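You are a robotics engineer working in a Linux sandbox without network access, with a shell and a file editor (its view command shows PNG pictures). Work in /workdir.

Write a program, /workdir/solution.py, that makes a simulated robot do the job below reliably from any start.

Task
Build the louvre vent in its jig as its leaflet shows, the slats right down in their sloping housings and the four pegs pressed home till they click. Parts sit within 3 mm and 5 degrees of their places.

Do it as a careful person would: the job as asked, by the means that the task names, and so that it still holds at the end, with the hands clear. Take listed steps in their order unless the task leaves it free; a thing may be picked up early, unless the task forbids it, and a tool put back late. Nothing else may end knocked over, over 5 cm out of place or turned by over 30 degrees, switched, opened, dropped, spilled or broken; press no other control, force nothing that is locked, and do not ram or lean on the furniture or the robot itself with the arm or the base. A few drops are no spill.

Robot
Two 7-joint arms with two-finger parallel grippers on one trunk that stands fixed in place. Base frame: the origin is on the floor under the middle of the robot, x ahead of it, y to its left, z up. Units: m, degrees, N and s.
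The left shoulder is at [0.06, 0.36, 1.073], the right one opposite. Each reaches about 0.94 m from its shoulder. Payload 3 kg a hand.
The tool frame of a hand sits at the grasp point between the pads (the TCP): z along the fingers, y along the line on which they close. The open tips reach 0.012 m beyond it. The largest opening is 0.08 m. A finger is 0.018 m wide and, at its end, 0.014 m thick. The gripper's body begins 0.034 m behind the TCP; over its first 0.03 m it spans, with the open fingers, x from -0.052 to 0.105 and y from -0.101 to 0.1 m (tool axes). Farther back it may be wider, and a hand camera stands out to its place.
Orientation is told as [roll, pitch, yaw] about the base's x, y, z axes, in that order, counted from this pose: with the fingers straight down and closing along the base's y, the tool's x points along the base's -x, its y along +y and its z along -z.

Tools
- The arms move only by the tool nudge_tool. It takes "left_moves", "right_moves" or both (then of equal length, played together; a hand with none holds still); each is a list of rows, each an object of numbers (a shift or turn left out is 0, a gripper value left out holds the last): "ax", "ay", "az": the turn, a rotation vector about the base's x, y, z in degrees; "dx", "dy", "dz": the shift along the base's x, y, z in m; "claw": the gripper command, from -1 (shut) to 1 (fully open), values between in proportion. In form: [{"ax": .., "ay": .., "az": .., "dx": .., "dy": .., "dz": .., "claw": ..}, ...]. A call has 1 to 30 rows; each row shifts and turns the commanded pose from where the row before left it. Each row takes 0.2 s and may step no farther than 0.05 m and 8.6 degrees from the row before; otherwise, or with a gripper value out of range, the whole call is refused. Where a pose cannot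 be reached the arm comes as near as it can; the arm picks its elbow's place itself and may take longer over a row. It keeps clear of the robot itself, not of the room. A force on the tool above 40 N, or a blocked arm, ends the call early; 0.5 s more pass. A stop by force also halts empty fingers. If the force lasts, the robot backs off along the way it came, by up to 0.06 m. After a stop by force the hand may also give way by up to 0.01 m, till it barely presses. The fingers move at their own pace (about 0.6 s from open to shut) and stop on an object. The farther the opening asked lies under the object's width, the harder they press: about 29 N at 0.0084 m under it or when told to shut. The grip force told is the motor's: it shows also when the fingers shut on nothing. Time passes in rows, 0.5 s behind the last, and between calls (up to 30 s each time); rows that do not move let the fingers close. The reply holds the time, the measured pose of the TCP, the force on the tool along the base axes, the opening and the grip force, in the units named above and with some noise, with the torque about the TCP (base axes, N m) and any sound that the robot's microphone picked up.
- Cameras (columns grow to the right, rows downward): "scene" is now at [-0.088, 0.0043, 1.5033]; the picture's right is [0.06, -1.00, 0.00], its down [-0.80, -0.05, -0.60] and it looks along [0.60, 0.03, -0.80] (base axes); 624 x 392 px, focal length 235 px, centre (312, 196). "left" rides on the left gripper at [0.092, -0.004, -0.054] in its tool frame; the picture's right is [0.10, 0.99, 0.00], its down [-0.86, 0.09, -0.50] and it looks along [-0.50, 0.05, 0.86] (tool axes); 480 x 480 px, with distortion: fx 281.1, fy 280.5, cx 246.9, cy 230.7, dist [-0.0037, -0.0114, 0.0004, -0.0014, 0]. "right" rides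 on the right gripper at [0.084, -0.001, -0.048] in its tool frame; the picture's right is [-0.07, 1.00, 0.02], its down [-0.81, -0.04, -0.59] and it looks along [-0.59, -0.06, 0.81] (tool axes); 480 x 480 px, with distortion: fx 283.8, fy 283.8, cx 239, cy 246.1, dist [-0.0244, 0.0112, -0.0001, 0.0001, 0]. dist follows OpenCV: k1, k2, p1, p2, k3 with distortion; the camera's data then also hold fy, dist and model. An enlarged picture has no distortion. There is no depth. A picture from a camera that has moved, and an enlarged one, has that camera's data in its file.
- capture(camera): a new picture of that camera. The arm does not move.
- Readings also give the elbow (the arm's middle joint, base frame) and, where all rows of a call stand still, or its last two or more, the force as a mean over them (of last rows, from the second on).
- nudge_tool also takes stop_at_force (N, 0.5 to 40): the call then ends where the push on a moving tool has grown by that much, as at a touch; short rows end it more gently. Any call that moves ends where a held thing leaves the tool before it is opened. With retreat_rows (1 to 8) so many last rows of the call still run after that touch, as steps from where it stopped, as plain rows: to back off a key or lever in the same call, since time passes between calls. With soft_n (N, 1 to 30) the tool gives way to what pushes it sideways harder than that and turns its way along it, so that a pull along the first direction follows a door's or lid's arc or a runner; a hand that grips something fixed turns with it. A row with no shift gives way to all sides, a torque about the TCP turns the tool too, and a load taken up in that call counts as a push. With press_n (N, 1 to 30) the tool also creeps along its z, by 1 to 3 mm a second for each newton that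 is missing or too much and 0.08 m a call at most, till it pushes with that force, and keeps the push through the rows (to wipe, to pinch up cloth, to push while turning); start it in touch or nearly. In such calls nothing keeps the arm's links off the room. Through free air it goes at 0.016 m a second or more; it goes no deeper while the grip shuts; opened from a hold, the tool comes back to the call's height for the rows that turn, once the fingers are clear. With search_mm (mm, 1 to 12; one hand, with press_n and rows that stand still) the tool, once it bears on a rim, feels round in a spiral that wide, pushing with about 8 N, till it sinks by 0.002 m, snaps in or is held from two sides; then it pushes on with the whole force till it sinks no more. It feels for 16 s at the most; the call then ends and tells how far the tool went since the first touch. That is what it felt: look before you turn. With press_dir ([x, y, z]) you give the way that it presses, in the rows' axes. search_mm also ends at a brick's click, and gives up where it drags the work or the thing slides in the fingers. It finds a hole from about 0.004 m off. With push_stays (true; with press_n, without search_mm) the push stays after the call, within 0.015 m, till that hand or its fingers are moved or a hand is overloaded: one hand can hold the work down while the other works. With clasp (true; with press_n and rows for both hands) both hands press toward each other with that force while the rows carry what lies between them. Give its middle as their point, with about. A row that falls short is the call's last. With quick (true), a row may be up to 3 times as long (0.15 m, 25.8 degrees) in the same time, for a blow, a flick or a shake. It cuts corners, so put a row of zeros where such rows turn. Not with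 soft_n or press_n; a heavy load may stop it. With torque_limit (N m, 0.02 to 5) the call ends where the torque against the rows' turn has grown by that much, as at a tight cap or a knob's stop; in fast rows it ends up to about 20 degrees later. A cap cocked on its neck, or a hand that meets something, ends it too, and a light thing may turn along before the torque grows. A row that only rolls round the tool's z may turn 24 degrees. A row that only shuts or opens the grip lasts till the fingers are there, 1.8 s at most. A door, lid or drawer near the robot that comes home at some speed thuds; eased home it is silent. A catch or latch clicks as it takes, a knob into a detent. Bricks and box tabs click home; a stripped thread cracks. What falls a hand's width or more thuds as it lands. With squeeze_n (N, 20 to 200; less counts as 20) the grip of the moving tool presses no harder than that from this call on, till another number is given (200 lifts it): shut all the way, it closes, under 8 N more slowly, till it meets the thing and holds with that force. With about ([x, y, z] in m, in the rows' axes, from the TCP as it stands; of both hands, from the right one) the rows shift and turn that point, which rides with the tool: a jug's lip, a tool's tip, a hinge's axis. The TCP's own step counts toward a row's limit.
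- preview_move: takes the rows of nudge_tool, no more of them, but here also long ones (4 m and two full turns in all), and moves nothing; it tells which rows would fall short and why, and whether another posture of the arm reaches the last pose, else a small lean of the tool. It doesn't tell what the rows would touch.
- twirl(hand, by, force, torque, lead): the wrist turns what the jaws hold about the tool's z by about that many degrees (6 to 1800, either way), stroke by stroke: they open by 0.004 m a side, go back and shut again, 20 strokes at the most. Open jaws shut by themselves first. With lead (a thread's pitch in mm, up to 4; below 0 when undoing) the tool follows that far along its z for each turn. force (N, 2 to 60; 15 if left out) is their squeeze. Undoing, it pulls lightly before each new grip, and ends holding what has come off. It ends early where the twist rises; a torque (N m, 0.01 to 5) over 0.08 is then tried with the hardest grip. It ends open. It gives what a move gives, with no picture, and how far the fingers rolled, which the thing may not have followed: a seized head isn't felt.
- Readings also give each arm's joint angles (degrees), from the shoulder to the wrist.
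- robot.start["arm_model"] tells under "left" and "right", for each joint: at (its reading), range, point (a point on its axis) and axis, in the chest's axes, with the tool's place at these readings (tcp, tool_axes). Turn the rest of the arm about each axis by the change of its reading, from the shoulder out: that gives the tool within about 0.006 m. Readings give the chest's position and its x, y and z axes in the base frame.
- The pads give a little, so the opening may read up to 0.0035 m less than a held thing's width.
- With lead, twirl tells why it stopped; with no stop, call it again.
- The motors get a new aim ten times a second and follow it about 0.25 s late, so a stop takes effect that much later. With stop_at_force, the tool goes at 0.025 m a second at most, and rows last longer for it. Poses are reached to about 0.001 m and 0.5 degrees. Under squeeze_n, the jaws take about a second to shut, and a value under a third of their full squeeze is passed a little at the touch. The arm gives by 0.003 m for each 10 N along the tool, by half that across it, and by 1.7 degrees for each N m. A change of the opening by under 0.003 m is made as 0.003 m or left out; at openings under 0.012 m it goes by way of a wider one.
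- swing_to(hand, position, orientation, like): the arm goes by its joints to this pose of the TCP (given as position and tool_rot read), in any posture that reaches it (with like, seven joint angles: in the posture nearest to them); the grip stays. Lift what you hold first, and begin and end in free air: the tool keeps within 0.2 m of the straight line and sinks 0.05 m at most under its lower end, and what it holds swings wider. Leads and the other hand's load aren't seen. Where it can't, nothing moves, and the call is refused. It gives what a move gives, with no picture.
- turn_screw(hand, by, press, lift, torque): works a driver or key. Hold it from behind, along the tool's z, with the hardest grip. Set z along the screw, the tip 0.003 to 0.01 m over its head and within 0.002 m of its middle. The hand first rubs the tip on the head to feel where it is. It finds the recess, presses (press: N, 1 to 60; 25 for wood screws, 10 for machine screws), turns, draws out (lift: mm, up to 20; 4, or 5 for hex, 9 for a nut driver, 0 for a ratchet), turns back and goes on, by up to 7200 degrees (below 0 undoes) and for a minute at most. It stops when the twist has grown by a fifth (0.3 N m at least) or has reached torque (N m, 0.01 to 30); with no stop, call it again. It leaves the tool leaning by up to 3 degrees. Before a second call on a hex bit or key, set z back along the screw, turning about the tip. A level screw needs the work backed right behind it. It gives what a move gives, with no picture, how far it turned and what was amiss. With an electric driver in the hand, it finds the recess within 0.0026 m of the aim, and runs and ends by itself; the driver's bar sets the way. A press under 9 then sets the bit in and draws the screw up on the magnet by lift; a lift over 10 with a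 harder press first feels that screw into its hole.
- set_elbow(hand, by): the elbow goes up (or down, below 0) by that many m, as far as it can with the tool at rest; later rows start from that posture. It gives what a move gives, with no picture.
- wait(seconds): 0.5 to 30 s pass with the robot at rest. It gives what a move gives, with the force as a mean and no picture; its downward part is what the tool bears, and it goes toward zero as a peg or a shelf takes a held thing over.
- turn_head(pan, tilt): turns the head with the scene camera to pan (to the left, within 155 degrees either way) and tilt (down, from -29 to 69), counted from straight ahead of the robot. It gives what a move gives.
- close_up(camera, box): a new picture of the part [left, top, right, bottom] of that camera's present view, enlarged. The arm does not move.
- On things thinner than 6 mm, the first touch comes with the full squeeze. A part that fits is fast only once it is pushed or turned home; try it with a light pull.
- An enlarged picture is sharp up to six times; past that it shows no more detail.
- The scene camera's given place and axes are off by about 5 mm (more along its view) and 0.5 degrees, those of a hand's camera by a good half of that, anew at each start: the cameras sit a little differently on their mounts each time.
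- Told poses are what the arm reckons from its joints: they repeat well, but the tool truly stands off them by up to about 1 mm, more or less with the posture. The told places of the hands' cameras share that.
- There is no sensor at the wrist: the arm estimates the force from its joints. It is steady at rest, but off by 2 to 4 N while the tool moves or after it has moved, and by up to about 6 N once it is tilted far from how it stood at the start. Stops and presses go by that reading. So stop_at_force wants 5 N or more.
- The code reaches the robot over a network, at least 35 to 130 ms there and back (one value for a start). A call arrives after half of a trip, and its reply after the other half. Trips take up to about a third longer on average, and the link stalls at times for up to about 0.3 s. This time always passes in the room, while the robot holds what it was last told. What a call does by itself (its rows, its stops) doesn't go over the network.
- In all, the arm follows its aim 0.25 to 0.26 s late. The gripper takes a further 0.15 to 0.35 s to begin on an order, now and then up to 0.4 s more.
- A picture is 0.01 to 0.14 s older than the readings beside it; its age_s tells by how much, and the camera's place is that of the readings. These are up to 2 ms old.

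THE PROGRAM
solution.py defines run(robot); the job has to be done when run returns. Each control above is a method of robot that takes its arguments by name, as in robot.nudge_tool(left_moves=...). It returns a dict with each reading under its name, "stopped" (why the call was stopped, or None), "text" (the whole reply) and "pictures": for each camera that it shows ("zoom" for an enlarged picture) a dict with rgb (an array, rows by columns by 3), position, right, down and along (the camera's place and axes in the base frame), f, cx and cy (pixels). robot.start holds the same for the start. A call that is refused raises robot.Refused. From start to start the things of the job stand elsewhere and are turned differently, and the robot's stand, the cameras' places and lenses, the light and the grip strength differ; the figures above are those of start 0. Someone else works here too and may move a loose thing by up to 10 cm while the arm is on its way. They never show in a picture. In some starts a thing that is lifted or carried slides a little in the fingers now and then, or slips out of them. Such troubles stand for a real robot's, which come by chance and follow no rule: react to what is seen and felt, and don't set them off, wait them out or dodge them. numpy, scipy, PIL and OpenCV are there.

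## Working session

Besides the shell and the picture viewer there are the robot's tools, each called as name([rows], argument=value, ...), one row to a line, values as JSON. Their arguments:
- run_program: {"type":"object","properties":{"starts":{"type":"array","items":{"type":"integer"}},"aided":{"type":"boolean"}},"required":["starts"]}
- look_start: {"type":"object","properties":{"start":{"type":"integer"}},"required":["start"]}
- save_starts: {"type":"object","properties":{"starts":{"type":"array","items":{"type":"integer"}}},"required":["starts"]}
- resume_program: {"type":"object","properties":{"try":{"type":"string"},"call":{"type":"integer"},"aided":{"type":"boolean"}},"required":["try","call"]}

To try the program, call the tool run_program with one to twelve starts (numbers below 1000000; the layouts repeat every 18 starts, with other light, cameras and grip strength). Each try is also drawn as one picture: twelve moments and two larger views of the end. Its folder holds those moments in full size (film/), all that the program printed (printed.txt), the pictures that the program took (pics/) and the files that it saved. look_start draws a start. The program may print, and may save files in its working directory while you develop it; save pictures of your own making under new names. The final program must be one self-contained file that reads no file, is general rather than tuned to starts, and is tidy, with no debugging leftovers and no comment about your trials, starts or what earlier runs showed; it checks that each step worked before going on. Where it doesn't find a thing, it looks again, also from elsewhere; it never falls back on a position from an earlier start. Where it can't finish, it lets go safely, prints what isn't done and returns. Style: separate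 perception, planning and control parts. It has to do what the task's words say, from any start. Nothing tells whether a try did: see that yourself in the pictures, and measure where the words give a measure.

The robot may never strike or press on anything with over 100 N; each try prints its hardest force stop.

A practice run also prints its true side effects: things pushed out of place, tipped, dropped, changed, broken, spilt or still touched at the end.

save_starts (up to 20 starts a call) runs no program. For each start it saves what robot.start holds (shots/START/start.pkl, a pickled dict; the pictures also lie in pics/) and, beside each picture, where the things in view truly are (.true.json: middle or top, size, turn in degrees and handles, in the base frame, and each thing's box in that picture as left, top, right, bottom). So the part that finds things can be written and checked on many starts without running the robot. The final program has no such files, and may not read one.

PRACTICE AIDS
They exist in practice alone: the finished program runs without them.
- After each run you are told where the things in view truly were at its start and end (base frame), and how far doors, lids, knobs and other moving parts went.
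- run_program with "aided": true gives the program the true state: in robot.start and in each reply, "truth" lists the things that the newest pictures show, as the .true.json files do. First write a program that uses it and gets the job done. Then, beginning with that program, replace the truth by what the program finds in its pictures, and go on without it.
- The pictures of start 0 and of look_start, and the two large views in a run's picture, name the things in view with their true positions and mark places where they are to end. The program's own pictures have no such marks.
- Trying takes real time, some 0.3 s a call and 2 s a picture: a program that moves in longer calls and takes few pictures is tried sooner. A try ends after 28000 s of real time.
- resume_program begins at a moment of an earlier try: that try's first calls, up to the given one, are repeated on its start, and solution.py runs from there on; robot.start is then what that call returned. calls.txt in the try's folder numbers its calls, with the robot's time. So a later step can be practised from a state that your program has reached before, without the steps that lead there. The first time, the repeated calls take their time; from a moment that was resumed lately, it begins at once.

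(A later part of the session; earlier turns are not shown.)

```bash
cd /workdir && cat dev/src/c_perception.py
```

```text
# ======================================================================================================
# Perception
# ======================================================================================================

class View:
    """An undistorted picture with its camera; `mount` corrects the place that was told for the camera."""

    BINS = 8

    def __init__(self, picture, mount=np.eye(4)):
        axes = Rotation.from_matrix(np.transpose([picture['right'], picture['down'], picture['along']]))
        self.told = frame(axes.as_matrix(), picture['position'])
        self.pose = self.told @ mount
        self.f, self.centre = picture['f'], np.array([picture['cx'], picture['cy']]) - 0.5
        self.image = cv2.GaussianBlur(np.asarray(picture['rgb'], np.float32), (0, 0), 0.7)
        self.size = np.array(self.image.shape[1::-1])
        self.explained = np.zeros((self.BINS, *self.image.shape[:2]), np.uint8)

    @classmethod
    def joined(cls, pictures, mount):
        """One view from enlarged tiles of a camera at rest."""
        first = pictures[0]
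        height, width = first['rgb'].shape[:2]
        centres = np.array([(p['cx'], p['cy']) for p in pictures])
        cx, cy = centres.max(0)
        size = np.ceil(np.ptp(centres, axis=0)).astype(int) + (width, height)
        canvas = np.zeros((size[1], size[0], 3), np.uint8)
        for tile in pictures:
            move = np.array([[1, 0, cx - tile['cx']], [0, 1, cy - tile['cy']]])
            cv2.warpAffine(np.ascontiguousarray(tile['rgb']), move, tuple(size), canvas,
                           cv2.INTER_LINEAR, cv2.BORDER_TRANSPARENT)
        return cls({**first, 'rgb': canvas, 'cx': cx, 'cy': cy}, mount)

    @property
    def eye(self):
        return self.pose[:3, 3]

    def project(self, points):
        local = (points - self.eye) @ self.pose[:3, :3]
        return self.centre + self.f * local[..., :2] / np.maximum(local[..., 2:], 1e-3)

    def contains(self, pixels, border=0):
        return ((pixels >= border) & (pixels <= self.size - 1 - border)).all(-1)

    def sample(self, layer, points):
        """The values of a layer of the picture at points of the room; nan where they are out of view."""
        pixels = self.project(points)
        nearest = np.clip(np.rint(pixels), 0, self.size - 1).astype(int)
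        return np.where(self.contains(pixels), layer[nearest[..., 1], nearest[..., 0]], np.nan)

    def pixel_size(self, point):
        return np.linalg.norm(point - self.eye) / self.f

    def explain(self, segments):
        """Notes the edges of known things: they no longer draw a search, and count less in a fit."""
        vars(self).pop('edge_distance', None)
        for start, end in self.project(segments):
            running = np.arctan2(*(end - start)[::-1]) / np.pi * self.BINS
            for layer in (int(running // 1) + np.arange(2)) % self.BINS:
                cv2.line(self.explained[layer], *(np.rint(point).astype(int).tolist() for point in (start, end)), 1, 4)

    def is_explained(self, pixels, normals):
        running = np.rint((np.arctan2(normals[:, 1], normals[:, 0]) / np.pi + 0.5) * self.BINS).astype(int)
        columns, rows = np.clip(np.rint(pixels), 0, self.size - 1).astype(int).T
        return self.explained[running % self.BINS, rows, columns]

    @cached_property
    def greenness(self):
        smooth = cv2.GaussianBlur(self.image, (0, 0), 1.0) + 8
        return np.log(smooth[..., 1] / smooth[..., 0])

    @cached_property
    def gradient(self):
        """Strength and direction of the colour gradient."""
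        dx, dy = (cv2.Sobel(self.image, cv2.CV_32F, *order, scale=1 / 8) for order in ((1, 0), (0, 1)))
        xx, yy, xy = (np.einsum('ijk,ijk->ij', a, b) for a, b in ((dx, dx), (dy, dy), (dx, dy)))
        return np.sqrt(np.hypot(xx - yy, 2 * xy)), np.arctan2(2 * xy, xx - yy) / 2

    @cached_property
    def grain(self):
        """The gradient that noise and texture alone give."""
        strength = self.gradient[0][::3, ::3]
        return max(0.35, float(np.percentile(strength[strength > 0], 35)))

    @cached_property
    def edge_distance(self):
        """For each direction, the distance in pixels to the nearest edge that runs that way."""
        strength, direction = self.gradient
        level = np.minimum(strength / self.grain, 300) * 100
        edges = cv2.Canny((level * np.cos(direction)).astype(np.int16), (level * np.sin(direction)).astype(np.int16),
                          350, 650, L2gradient=True) > 0
        rows, columns = np.nonzero(edges)
        running = (direction[rows, columns] / np.pi + 0.5) * self.BINS
        layers = np.ones((self.BINS,) + edges.shape, np.uint8)
        for spill in (-0.3, 0.3):
            layers[np.rint(running + spill).astype(int) % self.BINS, rows, columns] = 0
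        return np.stack([cv2.distanceTransform(layer, cv2.DIST_L2, 3) for layer in layers | self.explained])

    def edges_across(self, pixels, normals, reach):
        """Looks along each normal: the offsets of the gradient's peaks, and how clear they are (0 for no peak)."""
        steps = np.arange(-reach - 1, reach + 1.01, 0.5)
        along = normals[:, ::-1] * (1, -1)
        profile = 0
        for aside in (-1.6, -0.8, 0, 0.8, 1.6):
            grid = ((pixels + along * aside)[:, None] + normals[:, None] * steps[:, None]).astype(np.float32)
            profile = profile + cv2.remap(self.image, grid, None, cv2.INTER_CUBIC, None, cv2.BORDER_REPLICATE) / 5
        slope = np.linalg.norm(profile[:, 2:] - profile[:, :-2], axis=2) / self.grain
        before, here, after = slope[:, :-2], slope[:, 1:-1], slope[:, 2:]
        offsets = steps[2:-2] + 0.25 * np.clip((before - after) / (before - 2 * here + after - 1e-6), -1, 1)
        worth = 1 - 0.5 * self.is_explained(pixels, normals)[:, None]
        return offsets, (here > before) * (here >= after) * np.clip((here - 2) / 4, 0, 1) * worth


@dataclass
class Sighting:
    """A shape fitted to a view: `score` is the share of its edges that were found where they belong."""
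    shape: Shape
    pose: np.ndarray
    score: float = 0.0
    shown: np.ndarray = ()


def best_of(sightings):
    return max(sightings, key=lambda seen: seen.score)


def doubt(x, y, z, tilt, spin):
    """How far a pose may be off: three shifts in mm, its tilt and its turn about z in degrees."""
    return np.r_[np.multiply((x, y, z), MM), np.radians((tilt, tilt, spin))]


def shown_edges(view, shape, pose, cover):
    """Indices of the edge points that the view should show, with the boxes of `cover` in the way."""
    eye = apply(inverse(pose), view.eye)
    end_on = np.abs(dot(shape.directions, unit(eye - shape.points))) > 0.96
    shown = np.flatnonzero(shape.facing(eye) & ~end_on & view.contains(view.project(apply(pose, shape.points)), 4))
    shown = shown[~shape.core.hide(shape.points[shown], eye)]
    return shown[~cover.hide(apply(pose, shape.points[shown]), view.eye)]


def rough_scores(view, shape, chosen, poses, tolerance):
    """For many poses: how near the chosen edge points come to edges of the picture, from 0 to 1."""
    points, directions = shape.points[chosen].T.astype(np.float32), shape.directions[chosen].T.astype(np.float32)
    scores = []
    for batch in np.array_split(inverse(view.pose) @ poses, len(poses) // 1000 + 1):
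        axes, origins = batch[:, :3, :3].astype(np.float32), batch[:, :3, 3:].astype(np.float32)
        x, y, depth = (axes @ points + origins).transpose(1, 0, 2)
        dx, dy, dz = (axes @ directions).transpose(1, 0, 2)
        x, y = x / depth, y / depth
        running = np.rint(np.arctan2(dy - y * dz, dx - x * dz) * (View.BINS / np.pi)).astype(int) % View.BINS
        column, row = (np.clip(v * view.f + (view.centre[i] + 0.5), 0, view.size[i] - 1).astype(int)
                       for i, v in enumerate((x, y)))
        near = np.maximum(0, 1 - view.edge_distance[running, row, column] * np.abs(depth) / (view.f * tolerance))
        facing = shape.facing(-(axes * origins).sum(1), chosen)
        scores.append((near * facing).sum(1) / (facing.sum(1) + 2))
    return np.concatenate(scores)


def thinned(indices, count):
    return indices[np.unique(np.linspace(0, len(indices) - 1, count).astype(int))]


def edge_misfit(view, shape, pose, shown, width):
    """Per edge point: pixels to the picture's edge, weight of that match, and pixels gained per m of its motion."""
    local = apply(inverse(view.pose) @ pose, shape.points[shown])
    directions = shape.directions[shown] @ (pose[:3, :3].T @ view.pose[:3, :3])
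    rays = local[:, :2] / local[:, 2:]
    normals = unit(directions[:, :2] - rays * directions[:, 2:])[:, ::-1] * (1, -1)
    offsets, clarity = view.edges_across(rays * view.f + view.centre, normals, np.ceil(width))
    quality = clarity * np.maximum(0, 1 - (offsets / width) ** 2) ** 2
    best = np.arange(len(shown)), quality.argmax(1)
    gain = np.column_stack([normals, -dot(normals, rays)]) * view.f / local[:, 2:]
    return offsets[best], quality[best], gain @ view.pose[:3, :3].T


def motion_gain(gain, points, about):
    """Pixels gained per unit of a twist in the frame `about`."""
    gain = gain @ about[:3, :3]
    return np.hstack([gain, np.cross(apply(inverse(about), points), gain)])


def locate(view, shape, guess, doubts, cover=Boxes(), about=None, tolerance=0.7 * MM):
    """Fits a shape near a guessed pose. The doubts count in the frame `about` (upright at the guess, if left out)."""
    about = shift(guess[:3, 3]) if about is None else about
    carried = inverse(about) @ guess
    shown = shown_edges(view, shape, guess, cover)
    if len(shown) < 8:
        return Sighting(shape, guess)
    pixel = view.pixel_size(apply(guess, shape.points[shown].mean(0)))
    lever = np.linalg.norm(apply(carried, shape.points[shown])[:, :2], axis=1).mean()
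    state, spread = np.zeros(6), 2 * doubts[[0, 1, 5]] * (1, 1, lever)
    while spread.max() > 2 * pixel:
        step = max(spread.max() / 5, pixel)
        grid = np.stack(np.meshgrid(*(np.arange(-n, n + 1) * step for n in np.rint(spread / step))), -1)
        grid = grid.reshape(-1, 3) / (1, 1, lever) + state[[0, 1, 5]]
        scores = rough_scores(view, shape, thinned(shown, 90), about @ planar(grid) @ carried, 1.2 * step + 1.5 * pixel)
        state[[0, 1, 5]] = grid[np.argmax(scores - 0.004 * ((grid / doubts[[0, 1, 5]]) ** 2).sum(1))]
        spread = np.minimum(spread, 1.5 * step)
    for width in (5, 4, 3, 2.2, 1.6, 1.6):
        pose = about @ twist(state) @ carried
        shown = shown_edges(view, shape, pose, cover) if width in (5, 2.2) else shown
        if len(shown) < 8:
            return Sighting(shape, guess)
        width = max(width, tolerance / pixel)
        misfit, weight, gain = edge_misfit(view, shape, pose, shown, width)
        rows = motion_gain(gain, apply(pose, shape.points[shown]), about @ shift(state[:3])) * doubts
        weighted = rows.T * weight / (0.4 * width) ** 2
        state += doubts * np.linalg.solve(weighted @ rows + np.eye(6), weighted @ misfit - state / doubts)
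    return Sighting(shape, about @ twist(state) @ carried, weight.sum() / (len(shown) + 3), shown)


def distinct(poses, scores, count, gap, period):
    """Indices of the best poses that differ from one another."""
    order, chosen = np.argsort(-scores)[:3000], []
    while len(order) and len(chosen) < count:
        best = poses[order[0]]
        chosen.append(order[0])
        alike = (np.einsum('ijk,jk->i', poses[order, :3, :3], best[:3, :3]) - 1) / 2
        order = order[(np.linalg.norm(poses[order, :3, 3] - best[:3, 3], axis=1) > gap)
                      | ((alike if period == 360 else np.abs(alike)) < 0.9)]
    return chosen


def search(view, shape, rest, spots, step, green, count, doubts, cover=Boxes()):
    """Tries a resting shape at spots of the bench, turned every way, where the picture is less green than `green`."""
    middles, sizes = shape.solid.poses[:, :3, 3], shape.solid.halves
    longest = np.eye(3)[shape.half.argmax()]
    spine = np.vstack([middles + k * longest * sizes for k in (0, -0.8, 0.8, -0.4, 0.4)])
    spots = spots[view.sample(view.greenness, spots + rest[:3, 3]) < green]
    poses = []
    for degrees in np.arange(0, shape.period, np.degrees(1.3 * step / shape.half.max())):
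        turned = turn(Z, degrees) @ rest
        wooden = view.sample(view.greenness, spots[:, None] + apply(turned, thinned(spine, 10))) < green
        poses.append(shifted(turned, spots[wooden.mean(1) > 0.75]))
    poses = np.concatenate(poses)
    if not len(poses):
        return []
    edges = np.arange(len(shape.points))
    if (shape.kinds[:, 1] == 2).all():
        edges = thinned(edges[(shape.normals @ rest[2, :3]).max(1) > -0.1], 110)
    scores = rough_scores(view, shape, edges, poses, step + 1.5 * view.pixel_size(spots.mean(0)))
    return [locate(view, shape, poses[i], doubts, cover) for i in distinct(poses, scores, count, 2.2 * step, shape.period)]


def locate_propped(view, seen, cover, props, ground):
    """Fits a part near a poor sighting, as if it lay on one of the props: higher or lower, rolled and sloping."""
    shape, middle, along = seen.shape, seen.pose[:3, 3], seen.pose[:3, seen.shape.half.argmax()]
    across, rolls = unit(np.cross(Z, along)), [0] if shape.name == 'peg' else range(-45, 46, 15)
    steps = np.array(list(itertools.product(range(-24, 25, 4), range(-12, 13, 3), range(-12, 13, 4)))) * MM
    places = middle + steps @ (unit(view.eye - middle), across, along)
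    poses = np.concatenate([shifted(turn(across, slope) @ turn(along, roll) @ frame(seen.pose[:3, :3]), places)
                            for slope in range(-28, 29, 7) for roll in rolls])
    poses = poses[shape.core.gaps(poses, ground, MM) > -1.5 * MM]
    poses = poses[np.abs(shape.core.gaps(poses, props.near(middle, 0.13), 6 * MM) - 2 * MM) < 3.5 * MM]
    edges = np.flatnonzero(~cover.hide(apply(seen.pose, shape.points) + unit(view.eye - middle) * 0.015, view.eye))
    if not (len(poses) and len(edges)):
        return []
    scores = rough_scores(view, shape, thinned(edges, 150), poses, 2.5 * MM + 1.5 * view.pixel_size(middle))
    return [locate(view, shape, poses[i], doubt(2, 2, 0.7, 2, 3), cover) for i in distinct(poses, scores, 8, 5 * MM, 360)]


def calibrate(views, jig, scale, doubts, mount_doubts):
    """Fits the jig's pose and scale (seven doubts) and the camera's mount to views of one camera.

    Returns the pose, the scale, the mount and the middling score of the views.
    """
    sigma = np.r_[doubts, mount_doubts, np.tile(doubt(0.35, 0.35, 0.35, 0.05, 0.05), len(views))]
    state, owns = np.zeros(len(sigma)), [slice(13 + 6 * i, 19 + 6 * i) for i in range(len(views))]
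    for slack, heights in ((6, range(-20, 21, 5)), (4, (-4, 0, 4)), (2, (0,)), (1, (0,))):
        shape, pose = jig_shape(scale * (1 + state[6])), jig @ twist(state[:6])
        matrix, pull, sightings = np.eye(len(sigma)), -state / sigma, []
        for view, own in zip(views, owns):
            view.pose = view.told @ twist(state[7:13] + state[own])
            spread = doubt(slack * 1.5, slack * 1.5, slack, slack / 12, slack / 5)
            sightings.append(best_of(locate(view, shape, shift(Z * h * MM) @ pose, spread) for h in heights))
        for view, own, seen in zip(views, owns, sightings):
            if seen.score < max(0.35, best_of(sightings).score - 0.17):
                continue
            misfit, weight, gain = edge_misfit(view, shape, seen.pose, seen.shown, 2.0)
            points = apply(pose, shape.points[seen.shown])
            misfit += dot(gain, apply(seen.pose, shape.points[seen.shown]) - points)
            rows = np.zeros((len(points), len(sigma)))
            rows[:, :6], rows[:, 6] = motion_gain(gain, points, pose), dot(gain, points - pose[:3, 3])
            rows[:, 7:13] = rows[:, own] = -motion_gain(gain, points, view.pose)
            weighted = (rows * sigma).T * weight / 0.7 ** 2
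            matrix, pull = matrix + weighted @ (rows * sigma), pull + weighted @ misfit
        state += sigma * np.linalg.solve(matrix, pull)
    return jig @ twist(state[:6]), scale * (1 + state[6]), twist(state[7:13]), np.median([s.score for s in sightings])
```

```bash
cd /workdir && cat dev/src/c_scene.py
```

```text
@dataclass(eq=False)
class Thing:
    shape: Shape
    pose: np.ndarray

    @property
    def solid(self):
        return self.shape.solid.moved(self.pose)

    @property
    def fallen(self):
        return self.shape.name != 'peg' and bool(self.pose[2, 2] < 0.7)

    @property
    def across(self):
        """The short axis that lies most nearly level."""
        return int((np.abs(self.pose[2, :3]) + (self.shape.half == self.shape.half.max())).argmin())

    @property
    def way(self):
        """Whence fingers can slide down its sides: from straight above, unless it leans."""
        sides = self.pose[:3, self.across] * (self.shape.name != 'peg')
        return unit(Z - sides * sides[2])


@dataclass(eq=False)
class Seat:
    """A part's place in the jig's frame. It comes in against `way`, and meets its mates `depth` before the end."""
    name: str
    shape: Shape
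    pose: np.ndarray
    way: np.ndarray
    depth: float
    open_side: np.ndarray
    mates: tuple = ()
    thing: Thing = None
    presses: int = 0
    done: bool = False

    def twins(self):
        """The poses of the part that are as good as one another, as turns in its own frame."""
        if self.shape.name == 'peg':
            return [turn(Z, degrees) for degrees in range(0, 360, 30)]
        return [turn(Z, degrees) for degrees in range(0, 360, self.shape.period)]

    def misfit(self, pose):
        """How far a part at this pose stands out of the seat, and how far beside it: its worst corner, a peg's tip."""
        off = inverse(self.pose) @ pose
        if self.shape.name == 'peg':
            corners = [-Z * self.shape.half]
        else:
            corners = Boxes(np.eye(4), self.shape.half).corners()[0]
            off = min((off @ twin for twin in self.twins()), key=lambda p: angle(p, np.eye(4)))
        moves = (apply(off, corners) - corners) @ self.pose[:3, :3].T
        out = moves @ self.way
        return float(np.abs(out).max()), float(np.linalg.norm(moves - np.outer(out, self.way), axis=1).max())


def vent_seats(scale):
    """The seats, in the leaflet's steps: stiles, slats, rails, pegs."""
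    u = scale * MM
    slat, rail, peg = slat_shape(scale), rail_shape(scale), peg_shape(scale)
    slope = turn(X, SLOPE)
    sides, ends = (('left', -1), ('right', 1)), (('back', 1), ('front', -1))

    def at(x, y, z):
        return shift(np.array((x, y, BOARD + z)) * u)

    stiles = [Seat(f'{side} stile', stile_shape(f'{side} stile', scale, -x), at(x * STILE_X, 0, 20), Z, 10 * u, X * x)
              for side, x in sides]
    slats = [Seat(f'slat {k + 1}', slat, at(0, k * HOUSING_PITCH - 49.5, 23) @ slope, slope[:3, 2], 44 * u,
                  slope[:3, 1], stiles) for k in (3, 2, 1, 0)]
    rails = [Seat(f'{end} rail', rail, at(0, y * RAIL_Y, 20), Z, 20 * u, Y * y, stiles) for end, y in ends]
    pegs = [Seat(f'{end} {side} peg', peg, at(x * STILE_X, y * RAIL_Y, 29), Z, 36 * u, X * 0, [under])
            for (end, y), under in zip(ends, rails) for side, x in sides[::-1]]
    return [stiles, *([seat] for seat in slats), rails, pegs]


class Bench:
    """What is known of the bench: the jig, its seats, the loose parts and whatever else is in the way."""

    SURE, LIKELY, FAINT = 0.8, 0.68, 0.5

    def __init__(self, jig, scale):
        self.holders, self.loose, self.mistaken = [], [], []
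        self.leaflet, self.clutter, self.relief = None, Boxes(), np.nan
        self.set_jig(jig, scale)

    def set_jig(self, pose, scale):
        self.jig, self.scale = Thing(jig_shape(scale), pose), scale
        self.steps = vent_seats(scale)
        self.seats = sum(self.steps, [])
        self.holder_shapes = Counter([block_shape(scale), rack_shape(scale)])

    def holding(self, name):
        return [holder for holder in self.holders if holder.shape.name == name]

    def parts_for(self, seats):
        return [thing for thing in self.loose if any(thing.shape is seat.shape for seat in seats)]

    def bears(self, shape, poses, margin=0.01):
        """For each pose, whether a part there is well within the bench's top."""
        local = inverse(self.jig.pose) @ poses
        corners = shape.solid.grown(margin).corners().reshape(-1, 3) @ local[:, :3, :3].transpose(0, 2, 1)
        return BENCH.distance_to((corners + local[:, None, :3, 3]) * (1, 1, 0)).max(1) < MM

    def forget(self, thing):
        """Drops a loose part that has proved a false find; what misleads twice isn't believed again."""
        self.loose.remove(thing)
        self.mistaken.append(thing)

    def placed(self):
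        return [seat.thing for seat in self.seats if seat.thing]

    def open_seats(self):
        """What is left to do of the first step that isn't done."""
        return next(filter(None, ([seat for seat in step if not seat.done] for step in self.steps)), [])

    def things(self, without=()):
        return [t for t in (self.jig, self.leaflet, *self.holders, *self.loose, *self.placed()) if t not in without]

    def solids(self, without=()):
        return sum((thing.solid for thing in self.things(without)), Boxes())

    def cover(self, without=()):
        return sum((thing.shape.core.moved(thing.pose) for thing in self.things(without)), Boxes())

    def tall(self):
        return BENCH_BACK.moved(self.jig.pose) + TRUNK + self.leaflet.solid

    def obstacles(self, without=()):
        return self.solids(without) + self.clutter + self.tall()

    def grid(self, step, far=0.38):
        """Points on the bench within the arms' range, in the jig's frame."""
        return np.stack(np.meshgrid(np.arange(-0.32, far, step), np.arange(-0.23, 0.24, step), 0.0), -1)[:, :, 0]

    def missing(self):
        """How many things of each shape haven't been found."""
        wanted = Counter(seat.shape for seat in self.seats if not seat.thing) + self.holder_shapes
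        return wanted - Counter(thing.shape for thing in self.loose + self.holders)

    def green_limit(self, view):
        """The greenness that tells the bench's top from wood in this picture."""
        return np.nanpercentile(view.sample(view.greenness, apply(self.jig.pose, self.grid(0.01))), 85) - 0.09

    def find_leaflet(self, view):
        """Fits the leaflet; if it isn't made out, a long one is taken to stand right behind the jig."""
        guess = self.jig.pose @ shift(Y * (self.jig.shape.half[1] + 6 * MM))
        seen = max((locate(view, leaflet_shape(half), guess, doubt(22, 7, 0.5, 0.4, 1.5), about=guess)
                    for half in range(188, 228, 3)), key=lambda s: s.score)
        if seen.score < 0.55:
            seen = Sighting(leaflet_shape(235), guess @ shift(-6 * MM * Y))
        self.leaflet = Thing(seen.shape, seen.pose)

    def check(self, view, thing, hand=Boxes(), slack=4):
        """Looks for a loose thing where it was: as it usually rests, unless it clearly fits better otherwise."""
        shape, cover, turned = thing.shape, self.cover([thing]) + hand, slack * 0.04 / thing.shape.half.max()
        propped = locate(view, shape, thing.pose, doubt(slack, slack, slack / 2, slack / 2, turned), cover)
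        drops = [(self.jig.pose @ rest - thing.pose)[2, 3] for rest in shape.rests]
        if np.abs(drops).min() > 2.5 * MM:
            return propped
        if any(shape.solid.gaps(thing.pose, rack.solid)[0] > 0.01 for rack in self.holding('rack')):
            drops = drops[-1:]
        usual, *others = (locate(view, shape, shift(Z * drop) @ thing.pose, doubt(slack, slack, 0.5, 0.3, turned), cover)
                          for drop in drops)
        resting = best_of([usual] + [seen for seen in others if seen.score > usual.score + 0.03])
        return propped if propped.score > resting.score + 0.08 else resting

    def in_seat(self, seat, view, hand):
        """Looks for a part in its seat: at any depth and, the farther it stands out, also cocked or leaning."""
        shape, home, cover = seat.shape, self.jig.pose @ seat.pose, hand + self.cover([seat.thing])
        up, found = shift(Z * shape.half[2]), []
        for out in np.arange(0, seat.depth + MM, 2 * MM):
            foot = home @ shift(Z * out) @ inverse(up)
            shown = shown_edges(view, shape, foot @ up, cover)
            poses = np.array([foot @ turn(X, lean) @ turn(Y, cock) @ up
                              for lean in (range(-12, 13, 3) if out > 7 * MM else [0])
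                              for cock in np.arange(-9, 10, 1.5) if np.radians(abs(cock)) * shape.half[0] <= out])
            if len(shown):
                likeliest = poses[rough_scores(view, shape, shown, poses, 2 * MM).argmax()]
                found += [locate(view, shape, guess, doubt(0.6, 0.6 + out / MM / 20, 1, 2, 0.5), cover, foot)
                          for guess in (foot @ up, likeliest)]

        def merit(seen):
            proud, beside = seat.misfit(inverse(self.jig.pose) @ seen.pose)
            return seen.score - 0.1 * proud / seat.depth - (beside > (3 if shape.name in ('peg', 'slat') else 11) * MM)

        return max([Sighting(shape, home)] + found, key=merit)

    def take_in(self, view, hand=Boxes(), tipped=False):
        """Forgets loose parts that are gone from their places, and searches the view for all that are missing."""
        for thing in list(self.loose):
            seen = self.check(view, thing, hand)
            if seen.score > self.LIKELY:
                thing.pose = seen.pose
            elif seen.score < self.FAINT and len(seen.shown) > 20 and view.pixel_size(thing.pose[:3, 3]) < 1.2 * MM:
                self.loose.remove(thing)
        for seat in self.open_seats():
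            if not seat.thing and self.missing()[seat.shape]:
                seen = self.in_seat(seat, view, hand)
                seat.thing = Thing(seen.shape, seen.pose) if seen.score > self.SURE else None
        shapes = [shape for shape in self.missing() if not (tipped and shape.name == 'rack')]
        for thing in self.things() if shapes else ():
            self.explain(view, thing, hand)
        for small in (False, True):
            self.accept([seen for shape in shapes if (shape.name == 'peg') == small
                         for seen in self.candidates(view, shape, hand, tipped and shape.name != 'block')], view, hand)

    def explain(self, view, thing, hand):
        shown = shown_edges(view, thing.shape, thing.pose, self.cover([thing]) + hand)
        ends = thing.shape.points[shown, None] + thing.shape.directions[shown, None] * [[-4 * MM], [4 * MM]]
        view.explain(apply(thing.pose, ends))

    def candidates(self, view, shape, hand, tipped):
        """Sightings of a shape as it usually stands or, if it may be `tipped`, lying anyhow and on anything."""
        step, count = {'peg': (3 * MM, 24), 'slat': (4 * MM, 20)}.get(shape.name, (5 * MM, 10))
        cover, solids, green, found = self.cover() + hand, self.solids(), self.green_limit(view), []
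        spots = apply(self.jig.pose, self.grid(step, 0.30 if tipped else 0.33).reshape(-1, 3))
        for rest in shape.rests[:1] + (shape.odd_rests + shape.leans) * tipped:
            for height in (0, 0.014, 0.046) if tipped else [0]:
                middles = spots + rest[:3, 3] + Z * height
                middles = middles[view.sample(view.greenness, middles) < green]
                middles = middles[~cover.hide(middles, view.eye)]
                if height:
                    middles = middles[solids.distance_to(middles - rest[:3, 3]) < min(shape.half.max(), 0.03)]
                found += search(view, shape, rest, middles - rest[:3, 3], step, green, count if not found else 8,
                                doubt(3, 3, 0.7, 0.3, 3), cover)
        found = [seen for seen in found if shape.solid.gaps(seen.pose, solids)[0] > -0.012]
        if tipped and found:
            for i in distinct(np.array([s.pose for s in found]), np.array([s.score for s in found]), 8, 0.015, 180):
                found += locate_propped(view, found[i], cover, solids, BENCH.moved(self.jig.pose))
        for block in self.holding('block') if shape.name == 'peg' else ():
            holes = [block.pose @ shift((X * x + Z * 8) * shape.unit) for x in BLOCK_HOLES]
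            found += [locate(view, shape, hole, doubt(1, 1, 1.5, 1, 1), cover) for hole in holes]
        return found

    def is_plausible(self, seen):
        """Whether one more of its kind is wanted, and it has room and something to rest on where it was seen."""
        if seen.score < self.FAINT or not self.missing()[seen.shape]:
            return False
        misled = sum(wrong.shape is seen.shape and distance(seen.pose, wrong.pose) < 0.015 for wrong in self.mistaken)
        holders = self.holding('block') if seen.shape.name == 'peg' and seen.pose[2, 2] > 0.9 else ()
        gap = seen.shape.solid.gaps(seen.pose, self.solids(holders))[0]
        lift = seen.shape.solid.moved(inverse(self.jig.pose) @ seen.pose).bottom()
        stands = lift < 7 * MM and np.abs(seen.pose[2, :3]).max() > 0.98
        return misled < 2 and gap > -3.5 * MM and (stands or gap < 9 * MM)

    def accept(self, sightings, view, hand):
        """Takes the best sightings for things. Each is weighed anew against those before it, which may hide it."""
        for enough in (self.SURE, self.LIKELY):
            sightings = sorted(sightings, key=lambda seen: -seen.score)
            for i, seen in enumerate(sightings):
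                if self.is_plausible(seen):
                    sightings[i] = seen = self.check(view, Thing(seen.shape, seen.pose), hand, 1)
                if seen.score > enough and self.is_plausible(seen):
                    thing = Thing(seen.shape, seen.pose)
                    (self.holders if seen.shape in self.holder_shapes else self.loose).append(thing)
                    self.explain(view, thing, hand)

    def map_clutter(self, view, hand=Boxes(), anew=False):
        """Boxes round whatever else stands beyond the jig (the slats' rack, another kit). Each view pares them down."""
        step = 6 * MM
        cells = self.grid(step, 0.46)
        (x, y, _), points, green = cells.transpose(2, 0, 1), apply(self.jig.pose, cells), self.green_limit(view)
        known = sum((t.solid.grown((12 if t.shape.name == 'block' else 3) * MM) for t in self.things()), hand)
        ground = view.sample(view.greenness, points)
        ground[known.hide(points.reshape(-1, 3) + Z * MM, view.eye).reshape(x.shape)] = np.nan
        filled = binary_opening((ground < green) & (x > 0.11) & (y < 0.12), np.ones((2, 2)))
        ceiling = np.where(x < 0.31, 0.018, np.where(x < 0.38, 0.042, 0.056))
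        heights = ground * 0
        for level in np.arange(0.004, 0.05, 0.008):
            heights[filled & ~(view.sample(view.greenness, points + Z * level) > green)] = level + 0.012
        self.relief = np.fmin(np.minimum(heights, ceiling), np.nan if anew else self.relief)
        spans = []
        for row, levels in zip(cells.transpose(1, 0, 2), np.nan_to_num(self.relief).T):
            for height, run in itertools.groupby(zip(levels, row), key=lambda cell: cell[0]):
                run = [cell for _, cell in run]
                if height:
                    spans.append((run[0] - (X + Y) * step / 2, run[-1] + (X + Y) * step / 2 + Z * height))
        self.clutter = Boxes.spanning(*spans).moved(self.jig.pose) if spans else Boxes()

    def anchor(self, view, cover, without=()):
        """Sets a hand camera's view right by the jig and the parts in it. Returns where the arm takes the room to be."""
        home = inverse(self.jig.pose)
        members = [self.jig] + [thing for thing in self.placed() if thing not in without]
        whole = joined_shape([(thing.shape, home @ thing.pose) for thing in members])
        seen = locate(view, whole, self.jig.pose, doubt(1.2, 1.2, 1.0, 0.15, 0.15),
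                      cover + self.cover([*members, *without]), about=shift(view.eye))
        if seen.score < 0.35:
            return np.eye(4)
        drift = seen.pose @ home
        view.pose = inverse(drift) @ view.pose
        return drift

    def play_of(self, seat, view, cover):
        """Measures the seat's mates again, and returns the shift that their play gives the seat."""
        shifts = []
        for mate in seat.mates:
            seen = locate(view, mate.shape, mate.thing.pose, doubt(0.4, 0.4, 0.2, 0.1, 0.2),
                          cover + self.cover([mate.thing]))
            if seen.score > 0.5:
                mate.thing.pose = seen.pose
            shifts.append((mate.thing.pose - self.jig.pose @ mate.pose)[:3, 3])
        return shift(np.mean(shifts, 0) * (1, 1, 0)) if shifts else np.eye(4)


def find_jig(view, height):
    """Likely poses of the jig on a bench of about this height, best first."""
    spots = np.stack(np.meshgrid(np.arange(0.3, 0.9, 0.01), np.arange(-0.6, 0.6, 0.01), height), -1).reshape(-1, 3)
    green = np.nanpercentile(view.sample(view.greenness, spots), 93) - 0.12
    found = [seen for scale in (0.97, 1.03)
             for seen in search(view, jig_shape(scale), np.eye(4), spots, 0.01, green, 5, doubt(6, 6, 0.1, 0.001, 3))]
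    poses = np.reshape([seen.pose @ turn(Z, 180 * (seen.pose[0, 0] < 0)) for seen in found], (-1, 4, 4))
    return poses[distinct(poses, np.array([seen.score for seen in found]), 3, 0.03, 180)]
```

```bash
cd /workdir && cat dev/src/d_kinematics.py && sed -n 1,330p dev/src/e_planning.py
```

```text
# ======================================================================================================
# Planning
# ======================================================================================================

class Kinematics:
    """One arm, whose joints turn about z, y, z, y, z, y, z when it is stretched upward."""

    def __init__(self, model, chest):
        carried, points, axes = chest, [], []
        for point, axis, reading in zip(np.array(model['point']), model['axis'], model['at']):
            points.append(apply(carried, point))
            axes.append(carried[:3, :3] @ axis)
            carried = carried @ shift(point) @ turn(unit(np.array(axis)), -reading) @ shift(-point)
        tool = carried @ frame(np.transpose(model['tool_axes']), model['tcp'])
        self.signs = np.sign(np.sum(axes, axis=1))
        self.limits = np.array(model['range'])
        self.shoulder = points[1]
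        self.upper, self.fore, self.hand = points[3] - points[1], points[5] - points[3], tool[:3, 3] - points[5]
        self.tool_axes = Rotation.from_matrix(tool[:3, :3]).as_matrix()

    def forward(self, joints):
        """Tool poses, and spheres (centres, radii) that cover the links, for rows of joint angles."""
        a = np.radians(np.reshape(joints, (-1, 7)) * self.signs).T
        upper = about_z(a[0]) @ about_y(a[1]) @ about_z(a[2])
        bent = upper @ about_y(a[3])
        fore = bent @ about_z(a[4])
        head = fore @ about_y(a[5])
        elbow = self.shoulder + upper @ self.upper
        wrist = elbow + bent @ self.fore
        poses = np.tile(np.eye(4), (len(elbow), 1, 1))
        poses[:, :3, :3] = head @ about_z(a[6]) @ self.tool_axes
        poses[:, :3, 3] = wrist + head @ self.hand
        spheres = [(self.shoulder + upper @ (0, 0, 0.22), 0.065), (wrist + fore @ (0, 0, -0.30), 0.065),
                   (wrist + fore @ (0, 0, -0.22), 0.065), (wrist, 0.06),
                   (wrist + head @ (self.hand[0], 0, -0.03), 0.055), (wrist + head @ (self.hand[0], 0, 0.05), 0.055)]
        spheres += [(elbow + upper @ (0, side * 0.055, 0), 0.064) for side in (-1, 1)]
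        spheres += [((centre + spheres[1][0]) / 2, 0.064) for centre, _ in spheres[-2:]]
        spheres += [(wrist + fore @ (0, -np.sign(self.shoulder[1]) * inward, back), radius)
                    for inward, back, radius in ((0.075, 0, 0.055), (0.07, -0.08, 0.05), (0.05, -0.16, 0.05))]
        return poses, np.stack([s[0] for s in spheres], 1), np.array([s[1] for s in spheres])

    def solutions(self, poses, step):
        """All postures for the poses, with the last joint tried every `step` degrees: (pose index, joints)."""
        last = np.radians(np.arange(self.limits[6, 0] + 8, self.limits[6, 1] - 8, step) * self.signs[6])
        head = (poses[:, :3, :3] @ self.tool_axes.T)[:, None] @ about_z(-last)
        span = poses[:, None, :3, 3] - head @ self.hand - self.shoulder
        lengths = np.linalg.norm([self.upper, self.fore], axis=1)
        cosine = (dot(span, span) - lengths @ lengths) / (2 * lengths.prod())
        bend = (np.arctan2(self.upper[0], self.upper[2]) - np.arctan2(self.fore[0], self.fore[2])
                + np.arccos(np.clip(cosine, -1, 1)))
        in_fore = about_y(-bend) @ self.upper + self.fore
        in_head = (head * span[..., None]).sum(-2)
        square = in_fore[..., 0] ** 2 - in_head[..., 1] ** 2
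        index, tried = np.nonzero((np.abs(cosine) < 1) & (square > 0))
        head, bend, in_fore, in_head, square = (v[index, tried] for v in (head, bend, in_fore, in_head, square))
        found = []
        for across in (np.sqrt(square), -np.sqrt(square)):
            pitch = np.arctan2(across, in_fore[:, 2]) - np.arctan2(in_head[:, 0], in_head[:, 2])
            roll = np.arctan2(0, in_fore[:, 0]) - np.arctan2(in_head[:, 1], across)
            m = head @ about_y(-pitch) @ about_z(-roll) @ about_y(-bend)
            for s in (1, -1):
                found.append(np.stack([np.arctan2(s * m[:, 1, 2], s * m[:, 0, 2]),
                                       s * np.arccos(np.clip(m[:, 2, 2], -1, 1)),
                                       np.arctan2(s * m[:, 2, 1], -s * m[:, 2, 0]), bend, roll, pitch, last[tried]], 1))
        middle = self.limits.mean(1)
        joints = (np.degrees(np.concatenate(found)) * self.signs - middle + 180) % 360 - 180 + middle
        inside = self.slack(joints).min(1) > 6
        return np.tile(index, 4)[inside], joints[inside]

    def slack(self, joints):
        return np.minimum(joints - self.limits[:, 0], self.limits[:, 1] - joints)

    def strain(self, joints):
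        """How awkward postures are: near a joint's limit, twisted, stretched, or with the wrist folded."""
        return ((np.maximum(0, 1 - self.slack(joints) / 25) ** 2).sum(1) * 3
                + (joints[:, 2] / 70) ** 2 + (joints[:, 4] / 110) ** 2 + (joints[:, 0] / 150) ** 2
                + (np.maximum(0, 62 - joints[:, 3]) / 15) ** 2 + (np.maximum(0, joints[:, 5] - 100) / 20) ** 2)

@dataclass(eq=False)
class Grip:
    """The tool's pose in a part's frame. Only a firm grip will do for bringing the part into its seat."""
    pose: np.ndarray
    width: float
    cost: float = 0.0
    firm: bool = True
    askew: 'Grip' = None        # how the fingers come down, if the part isn't square to them till they shut

    @property
    def approach(self):
        return self.askew or self

    def centred(self, held):
        """A part's pose in the tool frame, once the pads have squared it up between them."""
        closing, middle = (held @ self.pose)[:3, 1], (held @ self.pose)[:3, 3]
        return twist(np.r_[0, 0, 0, np.cross(closing, Y)]) @ shift(-Y * middle[1]) @ held


@dataclass(eq=False)
class Landing:
    """Where a part is let go: in a seat, `rise` short of its end, or on a free spot of the bench."""
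    pose: np.ndarray
    way: np.ndarray
    cost: float = 0.0
    rise: float = 0.0
    seat: Seat = None
    exit: np.ndarray = None     # how the hand gets clear before it rises, where a finger is under the part

    @property
    def hover(self):
        """How far before the end of its way the part is first held."""
        return max(self.seat.depth + 25 * MM, 50 * MM) if self.seat else HOVER


@dataclass(eq=False)
class Move:
    """One part taken from where it is to a landing, with the arm's postures over both places."""
    cost: float
    arm: 'Arm'
    thing: Thing
    grip: Grip
    landing: Landing
    over_part: np.ndarray
    over_landing: np.ndarray
    track: np.ndarray = None    # shifts along the bench, if the part is swept there and not carried


HOVER = 0.07            # over a part, for the last look at it
PRESS_HOVER = 0.045     # before a part that is to be pressed home
EASE = 4.5 * MM         # the least opening over a part's width
WIDE = 0.08
PITCHES = (-16, 0, 12, 20, 28, 38)


def cheapest(moves):
    return min(filter(None, moves), key=lambda move: move.cost, default=None)


def downward(closing, pitch):
    """A tool that points down and closes along this line; a pitch above zero lifts its camera."""
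    x = unit(np.cross(closing, -Z))
    return frame(np.column_stack([x, closing, np.cross(x, closing)])) @ turn(Y, pitch)


def low_point(tool):
    """The middle of that part of the fingertips which comes nearest to the bench, in the tool frame."""
    return np.array([-9 * MM * np.clip(2 * tool[2, 0], -1, 1), 0, TIP])


def grips_at(thing, closing, spot, depth, width, pitches, cost, firm, skew=None, span=None):
    """Grips with the fingertips `depth` below a spot. Turned by `skew`, the fingers straddle `span`."""
    grips, upward = [], unit(Z - closing * closing[2])
    for flip, pitch in itertools.product((1, -1), pitches):
        square = downward(closing * flip, pitch)
        tool = square if skew is None else skew @ square
        under = np.abs(upward @ tool[:3, :3]) @ (9 * MM, width / 2, TIP - 3 * MM)
        pads = inverse(thing.pose) @ shift(spot + upward * (under - depth))
        held, first = (pads @ turned @ shift(-3 * MM * Z) for turned in (square, tool))
        lean = (pitch / (90 if thing.shape.name == 'peg' and firm else 35)) ** 2
        grips.append(Grip(held, width, cost + lean, firm, None if skew is None else Grip(first, span)))
    return grips


def pinch(peg, tool, spot):
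    """The grip of fingers that come down to the bench astride a lying peg, turned like `tool`; None if they'd miss.

    As they shut they turn the peg square to them, unless they have it between its ends.
    """
    u, axis, middle = peg.shape.unit, peg.pose[:3, 2], peg.pose[:3, 3]
    surface, spine = apply(peg.pose, peg.shape.points), middle + np.outer(np.arange(-24, 25, 2) * u, axis)
    pose, span = shift(spot) @ tool @ shift(-low_point(tool)), 14 * u
    for _ in range(2):
        under = np.abs(tool[2, :3]) @ (9 * MM, (span + EASE) / 2 + 14 * MM, TIP)
        pose[2, 3] = middle[2] - 5.9 * u + 0.6 * MM + under
        x, y, z = apply(inverse(pose), surface).T
        between = y[(np.abs(x) < 10.5 * MM) & (z < TIP + MM)]
        if not len(between):
            return None
        pose, span = pose @ shift(Y * (between.min() + between.max()) / 2), np.ptp(between)
    x, _, z = apply(inverse(pose), spine).T
    gripped = np.flatnonzero((np.abs(x) < 8 * MM) & (z < TIP - MM))
    if len(gripped) < 3:
        return None
    skew = np.degrees(np.arcsin(np.clip(axis @ tool[:3, 1], -1, 1)))
    approach = Grip(inverse(peg.pose) @ pose, np.ceil(span / (2 * MM)) * 2 * MM)
    if len(gripped) == len(spine):
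        return Grip(approach.pose, 50 * u, 1 + ((90 - abs(skew)) / 10) ** 2, False, approach)
    if abs(skew) > 48 or (abs(skew) > 35 and gripped[0] == 0):
        return None
    pivot = spine[gripped].mean(0)
    square = shift(pivot) @ turn(unit(np.cross(axis, tool[:3, 1])), skew) @ shift(-pivot) @ pose
    width = (14 if gripped[-1] > 17 else 8) * u
    return Grip(inverse(peg.pose) @ square, width, (skew / 28) ** 2 + 6 / len(gripped), False, approach)


def peg_grips(peg, effort):
    """A peg is taken by its head; where it lies cramped or far out, with any pinch that gets it."""
    u, axes, middle = peg.shape.unit, peg.pose[:3, :3].T, peg.pose[:3, 3]
    head = middle + axes[2] * 17.5 * u
    if abs(axes[2, 2]) > 0.7:
        top, width = (head, 14 * u) if axes[2, 2] > 0 else (2 * middle - head, 8 * u)
        for degrees in range(0, 180, 15):
            yield from grips_at(peg, turn(Z, degrees)[:3, 1] @ axes, top, 5 * u, width, (-20, 0, 20, 40), 0, True)
        return
    across, depth = unit(np.cross(axes[2], Z)), 7.6 * u - 1.3 * MM
    for over in (0, 4):
        yield from grips_at(peg, across, head + axes[2] * over * MM, depth, 14 * u, (-15, 0, 15, 30, 42), over / 4, True)
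    turns = ([()], [range(0, 360, 15), PITCHES, (-6, 0, 6)],
             [range(0, 360, 5), (-8, 4, 12, 16, 20, 24, 28, 33, 38, 45), (-10, -5, 0, 5, 10)])[effort]
    for yaw, pitch, roll in itertools.product(*turns):
        tool = turn(Z, yaw) @ turn(np.cross(across, Z), roll) @ downward(across, pitch)
        spots = [axes[2] * place * u for place in (22, 16, 6, -4, -12, -18)]
        if 75 <= yaw % 180 <= 105:
            spots = [across * aside * MM for aside in (-6, -3, 0, 3, 6)]
        for grip in filter(None, (pinch(peg, tool, middle + spot) for spot in spots)):
            grip.cost += (pitch / 45) ** 2 + abs(roll) / 10
            yield grip


def bar_grips(bar, effort):
    """A stile, rail or slat is taken by its sides; where it stands cramped, also with the hand leaning over."""
    shape, axes, middle = bar.shape, bar.pose[:3, :3].T, bar.pose[:3, 3]
    along, half = axes[shape.half.argmax()], shape.half.max()
    thick = shape.half.sum() - half - shape.half[bar.across]
    places = [(k * 11 * shape.unit, abs(k) <= 4) for k in range(-5, 6)]
    if 'stile' not in shape.name or bar.fallen:
        places += [(end * (half + over * MM), False) for end in (1, -1) for over in (-6, 0, 4)]
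    ways = [(depth, 0, 0.4 * rank) for rank, depth in enumerate({'slat': (15, 11), 'rail': (18, 10)}.get(shape.name, [20]))]
    ways += [(10, roll, 1.5 + abs(roll) / 6) for roll in (-13, -7, 7, 13, -19, -3, 3, 19)[:4 * effort]]
    for (offset, firm), (depth, roll, cost) in itertools.product(places, ways):
        spot, width = middle + along * offset, 2 * shape.half[bar.across]
        if abs(offset) > half - 0.01 and bar.across == 2:
            spot, width = spot + axes[2] * shape.solid.poses[0, 2, 3], 2 * shape.solid.halves[0, 2]
        yield from grips_at(bar, axes[bar.across], spot, min(depth * MM - thick, thick - 1.3 * MM), width,
                            (-24, -12, 0, 12, 24, 36), cost + (offset / 0.05) ** 2, firm,
                            turn(along, roll), width + abs(roll) / 5 * MM)


def grips_for(thing, effort=0):
    """Ways to take a part as it lies; with an effort of 1 or 2, more and more awkward ones as well."""
    return list((peg_grips if thing.shape.name == 'peg' else bar_grips)(thing, effort))


def touches_behind(thing, direction, hand, level):
    """Ways to set the shut fingertips just behind a part, to push it this way; a peg can be hooked by its head, too."""
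    across, targets = np.cross(Z, direction), [(thing.solid, thing.pose[:3, 3], 1.3 * MM, 2 * MM, 15, 0)]
    if thing.shape.name == 'peg' and thing.pose[:3, 2] @ direction > 0.95:
        head = thing.shape.core[::2].moved(thing.pose)
        targets.append((head, head.poses[0, :3, 3], 11.2 * thing.shape.unit, 4 * MM, 5, 2))
    for solid, middle, height, overlap, step, extra in targets:
        tools, costs = [], []
        for degrees, pitch in itertools.product(range(0, 360, step), (*PITCHES, 44)):
            tool = turn(Z, degrees) @ downward(across, pitch)
            tool = shift(middle - direction * (thing.shape.half.max() + 0.03)) @ tool @ shift(-low_point(tool))
            tool[2, 3] = level + height + np.abs(tool[2, :3]) @ (9 * MM, 0, TIP)
            breadth = np.abs(across @ tool[:3, :2]) @ (9 * MM - abs(pitch) / 6 * MM, 14 * MM) - overlap
            for aside in np.linspace(-1, 1, 7) if breadth > 0 else ():
                tools.append(shift(across * aside * breadth) @ tool)
                costs.append(extra + (pitch / 40) ** 2 + 2 * aside ** 2 + 3 * abs(np.sin(np.radians(2 * degrees))))
        tools = np.array(tools)
        for _ in range(6):
            gaps = hand.gaps(tools, solid)
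            tools[:, :3, 3] += np.outer(gaps - 1.5 * MM, direction)
        for tool, cost, gap in zip(tools, costs, gaps):
            if 0 < gap < 5 * MM:
                yield Grip(inverse(thing.pose) @ tool, 0.0, cost, False)


def touches_on(bar):
    """Ways to set the shut fingertips on a bar that lies flat, to draw it along by friction."""
    along = bar.pose[:3, bar.shape.half.argmax()]
    top = bar.pose[:3, 3] + Z * bar.shape.half.min()
    for degrees, pitch, offset in itertools.product(range(0, 360, 30), (0, 15), (-0.025, 0, 0.025)):
        tool = turn(Z, degrees) @ downward(unit(np.cross(Z, along)), pitch)
        pose = shift(top + along * offset) @ tool @ shift(-low_point(tool))
        yield Grip(inverse(bar.pose) @ pose, 0.0, pitch / 10 + abs(offset) * 40, False)


def track_for(thing, direction, obstacles):
    """The shifts of a part that is swept this way; it gives way sideways to what it brushes, and stops at the rest."""
    swerves = np.outer((0, 1, -1, 2, -2, 3, -3, 4, -4), np.cross(Z, direction)) * (5 if thing.fallen else 1) * MM
    raised, track = shift(Z * 1.5 * MM) @ thing.pose, [np.zeros(3)]
    least = min(thing.shape.core.gaps(raised, obstacles)[0] - 0.5 * MM, MM)
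    for _ in range(11 if thing.fallen else 7):
        onward = track[-1] + direction * 0.012 + swerves
        free = thing.shape.core.gaps(shifted(raised, onward), obstacles) > least
        if not free.any():
            break
        track.append(onward[free.argmax()])
    return np.array(track)


def landings_in(seat, jig):
    """Ways to leave a part in its seat. Where the hand has no room, the part goes the last of the way by itself."""
    ways = {'slat': [(0, rise) for rise in (3, 8, 13, 18, 23)], 'peg': [(0, 18), (0, 24)],
            'rail': [(0, 0), (0, 5), (0, 9), (0, 13), (0, 16), (1.5, 16), (3, 16), (4, 17), (6, 17)]}
    landings = []
    for lean, rise in ways.get(seat.shape.name, [(0, 0)]):
        pivot = seat.pose[:3, 3] + (Z * 20 - seat.open_side * 11) * seat.shape.unit
        leaning = shift(pivot) @ turn(np.cross(seat.open_side, Z), lean) @ shift(-pivot)
        pose = jig @ leaning @ shift(seat.way * rise * seat.shape.unit) @ seat.pose
        landings += [Landing(pose @ twin, jig[:3, :3] @ seat.way, rise / 25 + (lean / 3.3) ** 2,
                             rise * seat.shape.unit, seat)
                     for twin in seat.twins()]
    return landings


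class Planner:
    """Chooses arms, grips, postures and paths. It moves nothing."""

    def __init__(self, bench, arms):
        self.bench, self.arms = bench, arms

    def other(self, arm):
        return self.arms[1 - self.arms.index(arm)]

    def tall(self, arm):
        """What the arm's links can meet: the tall things, and the other arm in its parking place."""
        other = self.other(arm)
        poses, centres, radii = other.kinematics.forward(other.parking)
        links = Boxes(shifted(np.eye(4), centres[0]), np.outer(radii, (0.85, 0.85, 0.85)))
        return self.bench.tall() + links + Boxes(poses[0] @ shift((0.03, 0, -0.06)), (0.09, 0.1, 0.075))

    def link_gaps(self, arm, joints, tall):
        _, centres, radii = arm.kinematics.forward(joints)
        over_floor = centres[..., 2] - self.bench.jig.pose[2, 3] + 0.12
        laden = BENCH.moved(shift(Z * 0.05) @ self.bench.jig.pose)
        return (np.minimum((tall + laden).distance_to(centres), over_floor) - radii).min(1)

    def postures(self, arm, poses, like=None):
        """The best posture for each tool pose, and its cost (infinite where there is none)."""
        costs, best = np.full(len(poses), np.inf), np.zeros((len(poses), 7))
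        index, joints = arm.kinematics.solutions(poses, 5 if len(poses) > 5 else 1.5)
        strain = arm.kinematics.strain(joints) + (0 if like is None else (((joints - like) / 25) ** 2).sum(1))
        order = np.lexsort((strain, index))
        index, joints, strain, tall = index[order], joints[order], strain[order], self.tall(arm)
        rank = np.arange(len(index)) - np.searchsorted(index, index)
        for batch in (rank == 0, (rank % 2 == 1) & (rank < 40)):
            tried = np.flatnonzero(batch & (strain < costs[index]) & ((strain < 9) | (like is not None)))
            gaps = self.link_gaps(arm, joints[tried], tall)
            total = strain[tried] + np.where(gaps > 0.008, 2 * np.maximum(0, 1 - gaps / 0.05) ** 2, np.inf)
            np.minimum.at(costs, index[tried], total)
            winners = tried[total == costs[index[tried]]]
            best[index[winners]] = joints[winners]
        return costs, best

    def hand_gaps(self, hand, poses, way, obstacles):
        """The hand's least gap to the obstacles as it comes to each pose against `way`; below zero it can't."""
        lowest = (hand.corners().reshape(-1, 3) @ poses[:, 2, :3].T).min(0) + poses[:, 2, 3]
        jig = self.bench.jig.pose
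        gaps = np.where(lowest > jig[2, 3] - 2 * MM, 6 * MM, -1.0)
        beyond = (inverse(jig) @ poses)[:, 1, 3] < FRONT
        if beyond.any():
            gaps[beyond] = np.maximum(gaps[beyond], hand.gaps(poses[beyond], BENCH.moved(jig), 0.012) - 6 * MM)
        for back in (0, 0.012, 0.026, 0.045, 0.07):
            free = np.flatnonzero(gaps > -MM)
            if len(free):
                moved = shift(way * back) @ poses[free]
                gaps[free] = np.minimum(gaps[free], hand.gaps(moved, obstacles, 6 * MM))
        return gaps + MM

    def access(self, arm, poses, openings, way, obstacles):
        """The cost of bringing the hand to each pose, and the posture there."""
        costs, joints = np.full(len(poses), np.inf), np.zeros((len(poses), 7))
        gaps, openings = np.zeros(len(poses)), np.broadcast_to(openings, len(poses))
        for opening in np.unique(openings):
            same = openings == opening
            gaps[same] = self.hand_gaps(arm.hand(opening), poses[same], way, obstacles)
        free = gaps > 0
        if free.any():
            costs[free], joints[free] = self.postures(arm, poses[free])
        for miss in arm.misses:
            apart = np.linalg.norm(((poses - miss) * (1, 1, 1, 40))[:, :3], axis=(1, 2))
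            costs += 3 * np.maximum(0, 1 - apart)
        return costs + 4 * (1 - gaps / (7 * MM)) ** 2, joints

    def grip_costs(self, arm, grips, places, way, obstacles):
        """`access` for every place of a part (rows) with every grip (columns)."""
        poses = (np.reshape(places, (-1, 1, 4, 4)) @ np.reshape([g.pose for g in grips], (-1, 4, 4))).reshape(-1, 4, 4)
        openings = np.tile([g.width + EASE for g in grips], len(places))
        costs, joints = self.access(arm, poses, openings, way, obstacles.near(places[0][:3, 3], 0.24))
        return costs.reshape(len(places), len(grips)), joints.reshape(len(places), len(grips), 7)

    def backed_off(self, arm, joints, vector):
        """The nearest posture with the tool shifted, or None."""
        costs, found = self.postures(arm, shift(vector) @ arm.kinematics.forward(joints)[0], joints)
        return found[0] if np.isfinite(costs[0]) and np.abs(found[0] - joints).max() < 45 else None

    def takings_with(self, grips, thing, obstacles, keep=50):
        """For each arm, the best of these grips with which it can take the part: (arm, grips, costs, postures)."""
        result = []
        for arm in self.arms:
            (costs,), (joints,) = self.grip_costs(arm, [g.approach for g in grips], [thing.pose], thing.way, obstacles)
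            costs = costs + [g.cost for g in grips] + (0 if arm.at_work else 0.3) + arm.handicap
            chosen = [i for rank, i in enumerate(np.argsort(costs))
                      if np.isfinite(costs[i]) and (rank < keep or arm.can_guide(thing.shape, grips[i]))][:170]
            if chosen:
                result.append((arm, [grips[i] for i in chosen], costs[chosen], joints[chosen]))
        return result

    def takings(self, thing, obstacles, most=2):
        """`takings_with` the plain grips or, where none of them is easy, with the awkward ones too."""
        for effort, enough in enumerate((3, 9, np.inf)[:most + 1]):
            result = self.takings_with(grips_for(thing, effort), thing, obstacles)
            if any(costs[0] < enough for _, _, costs, _ in result):
                break
        return result

    def best_move(self, thing, takings, landings, obstacles):
```

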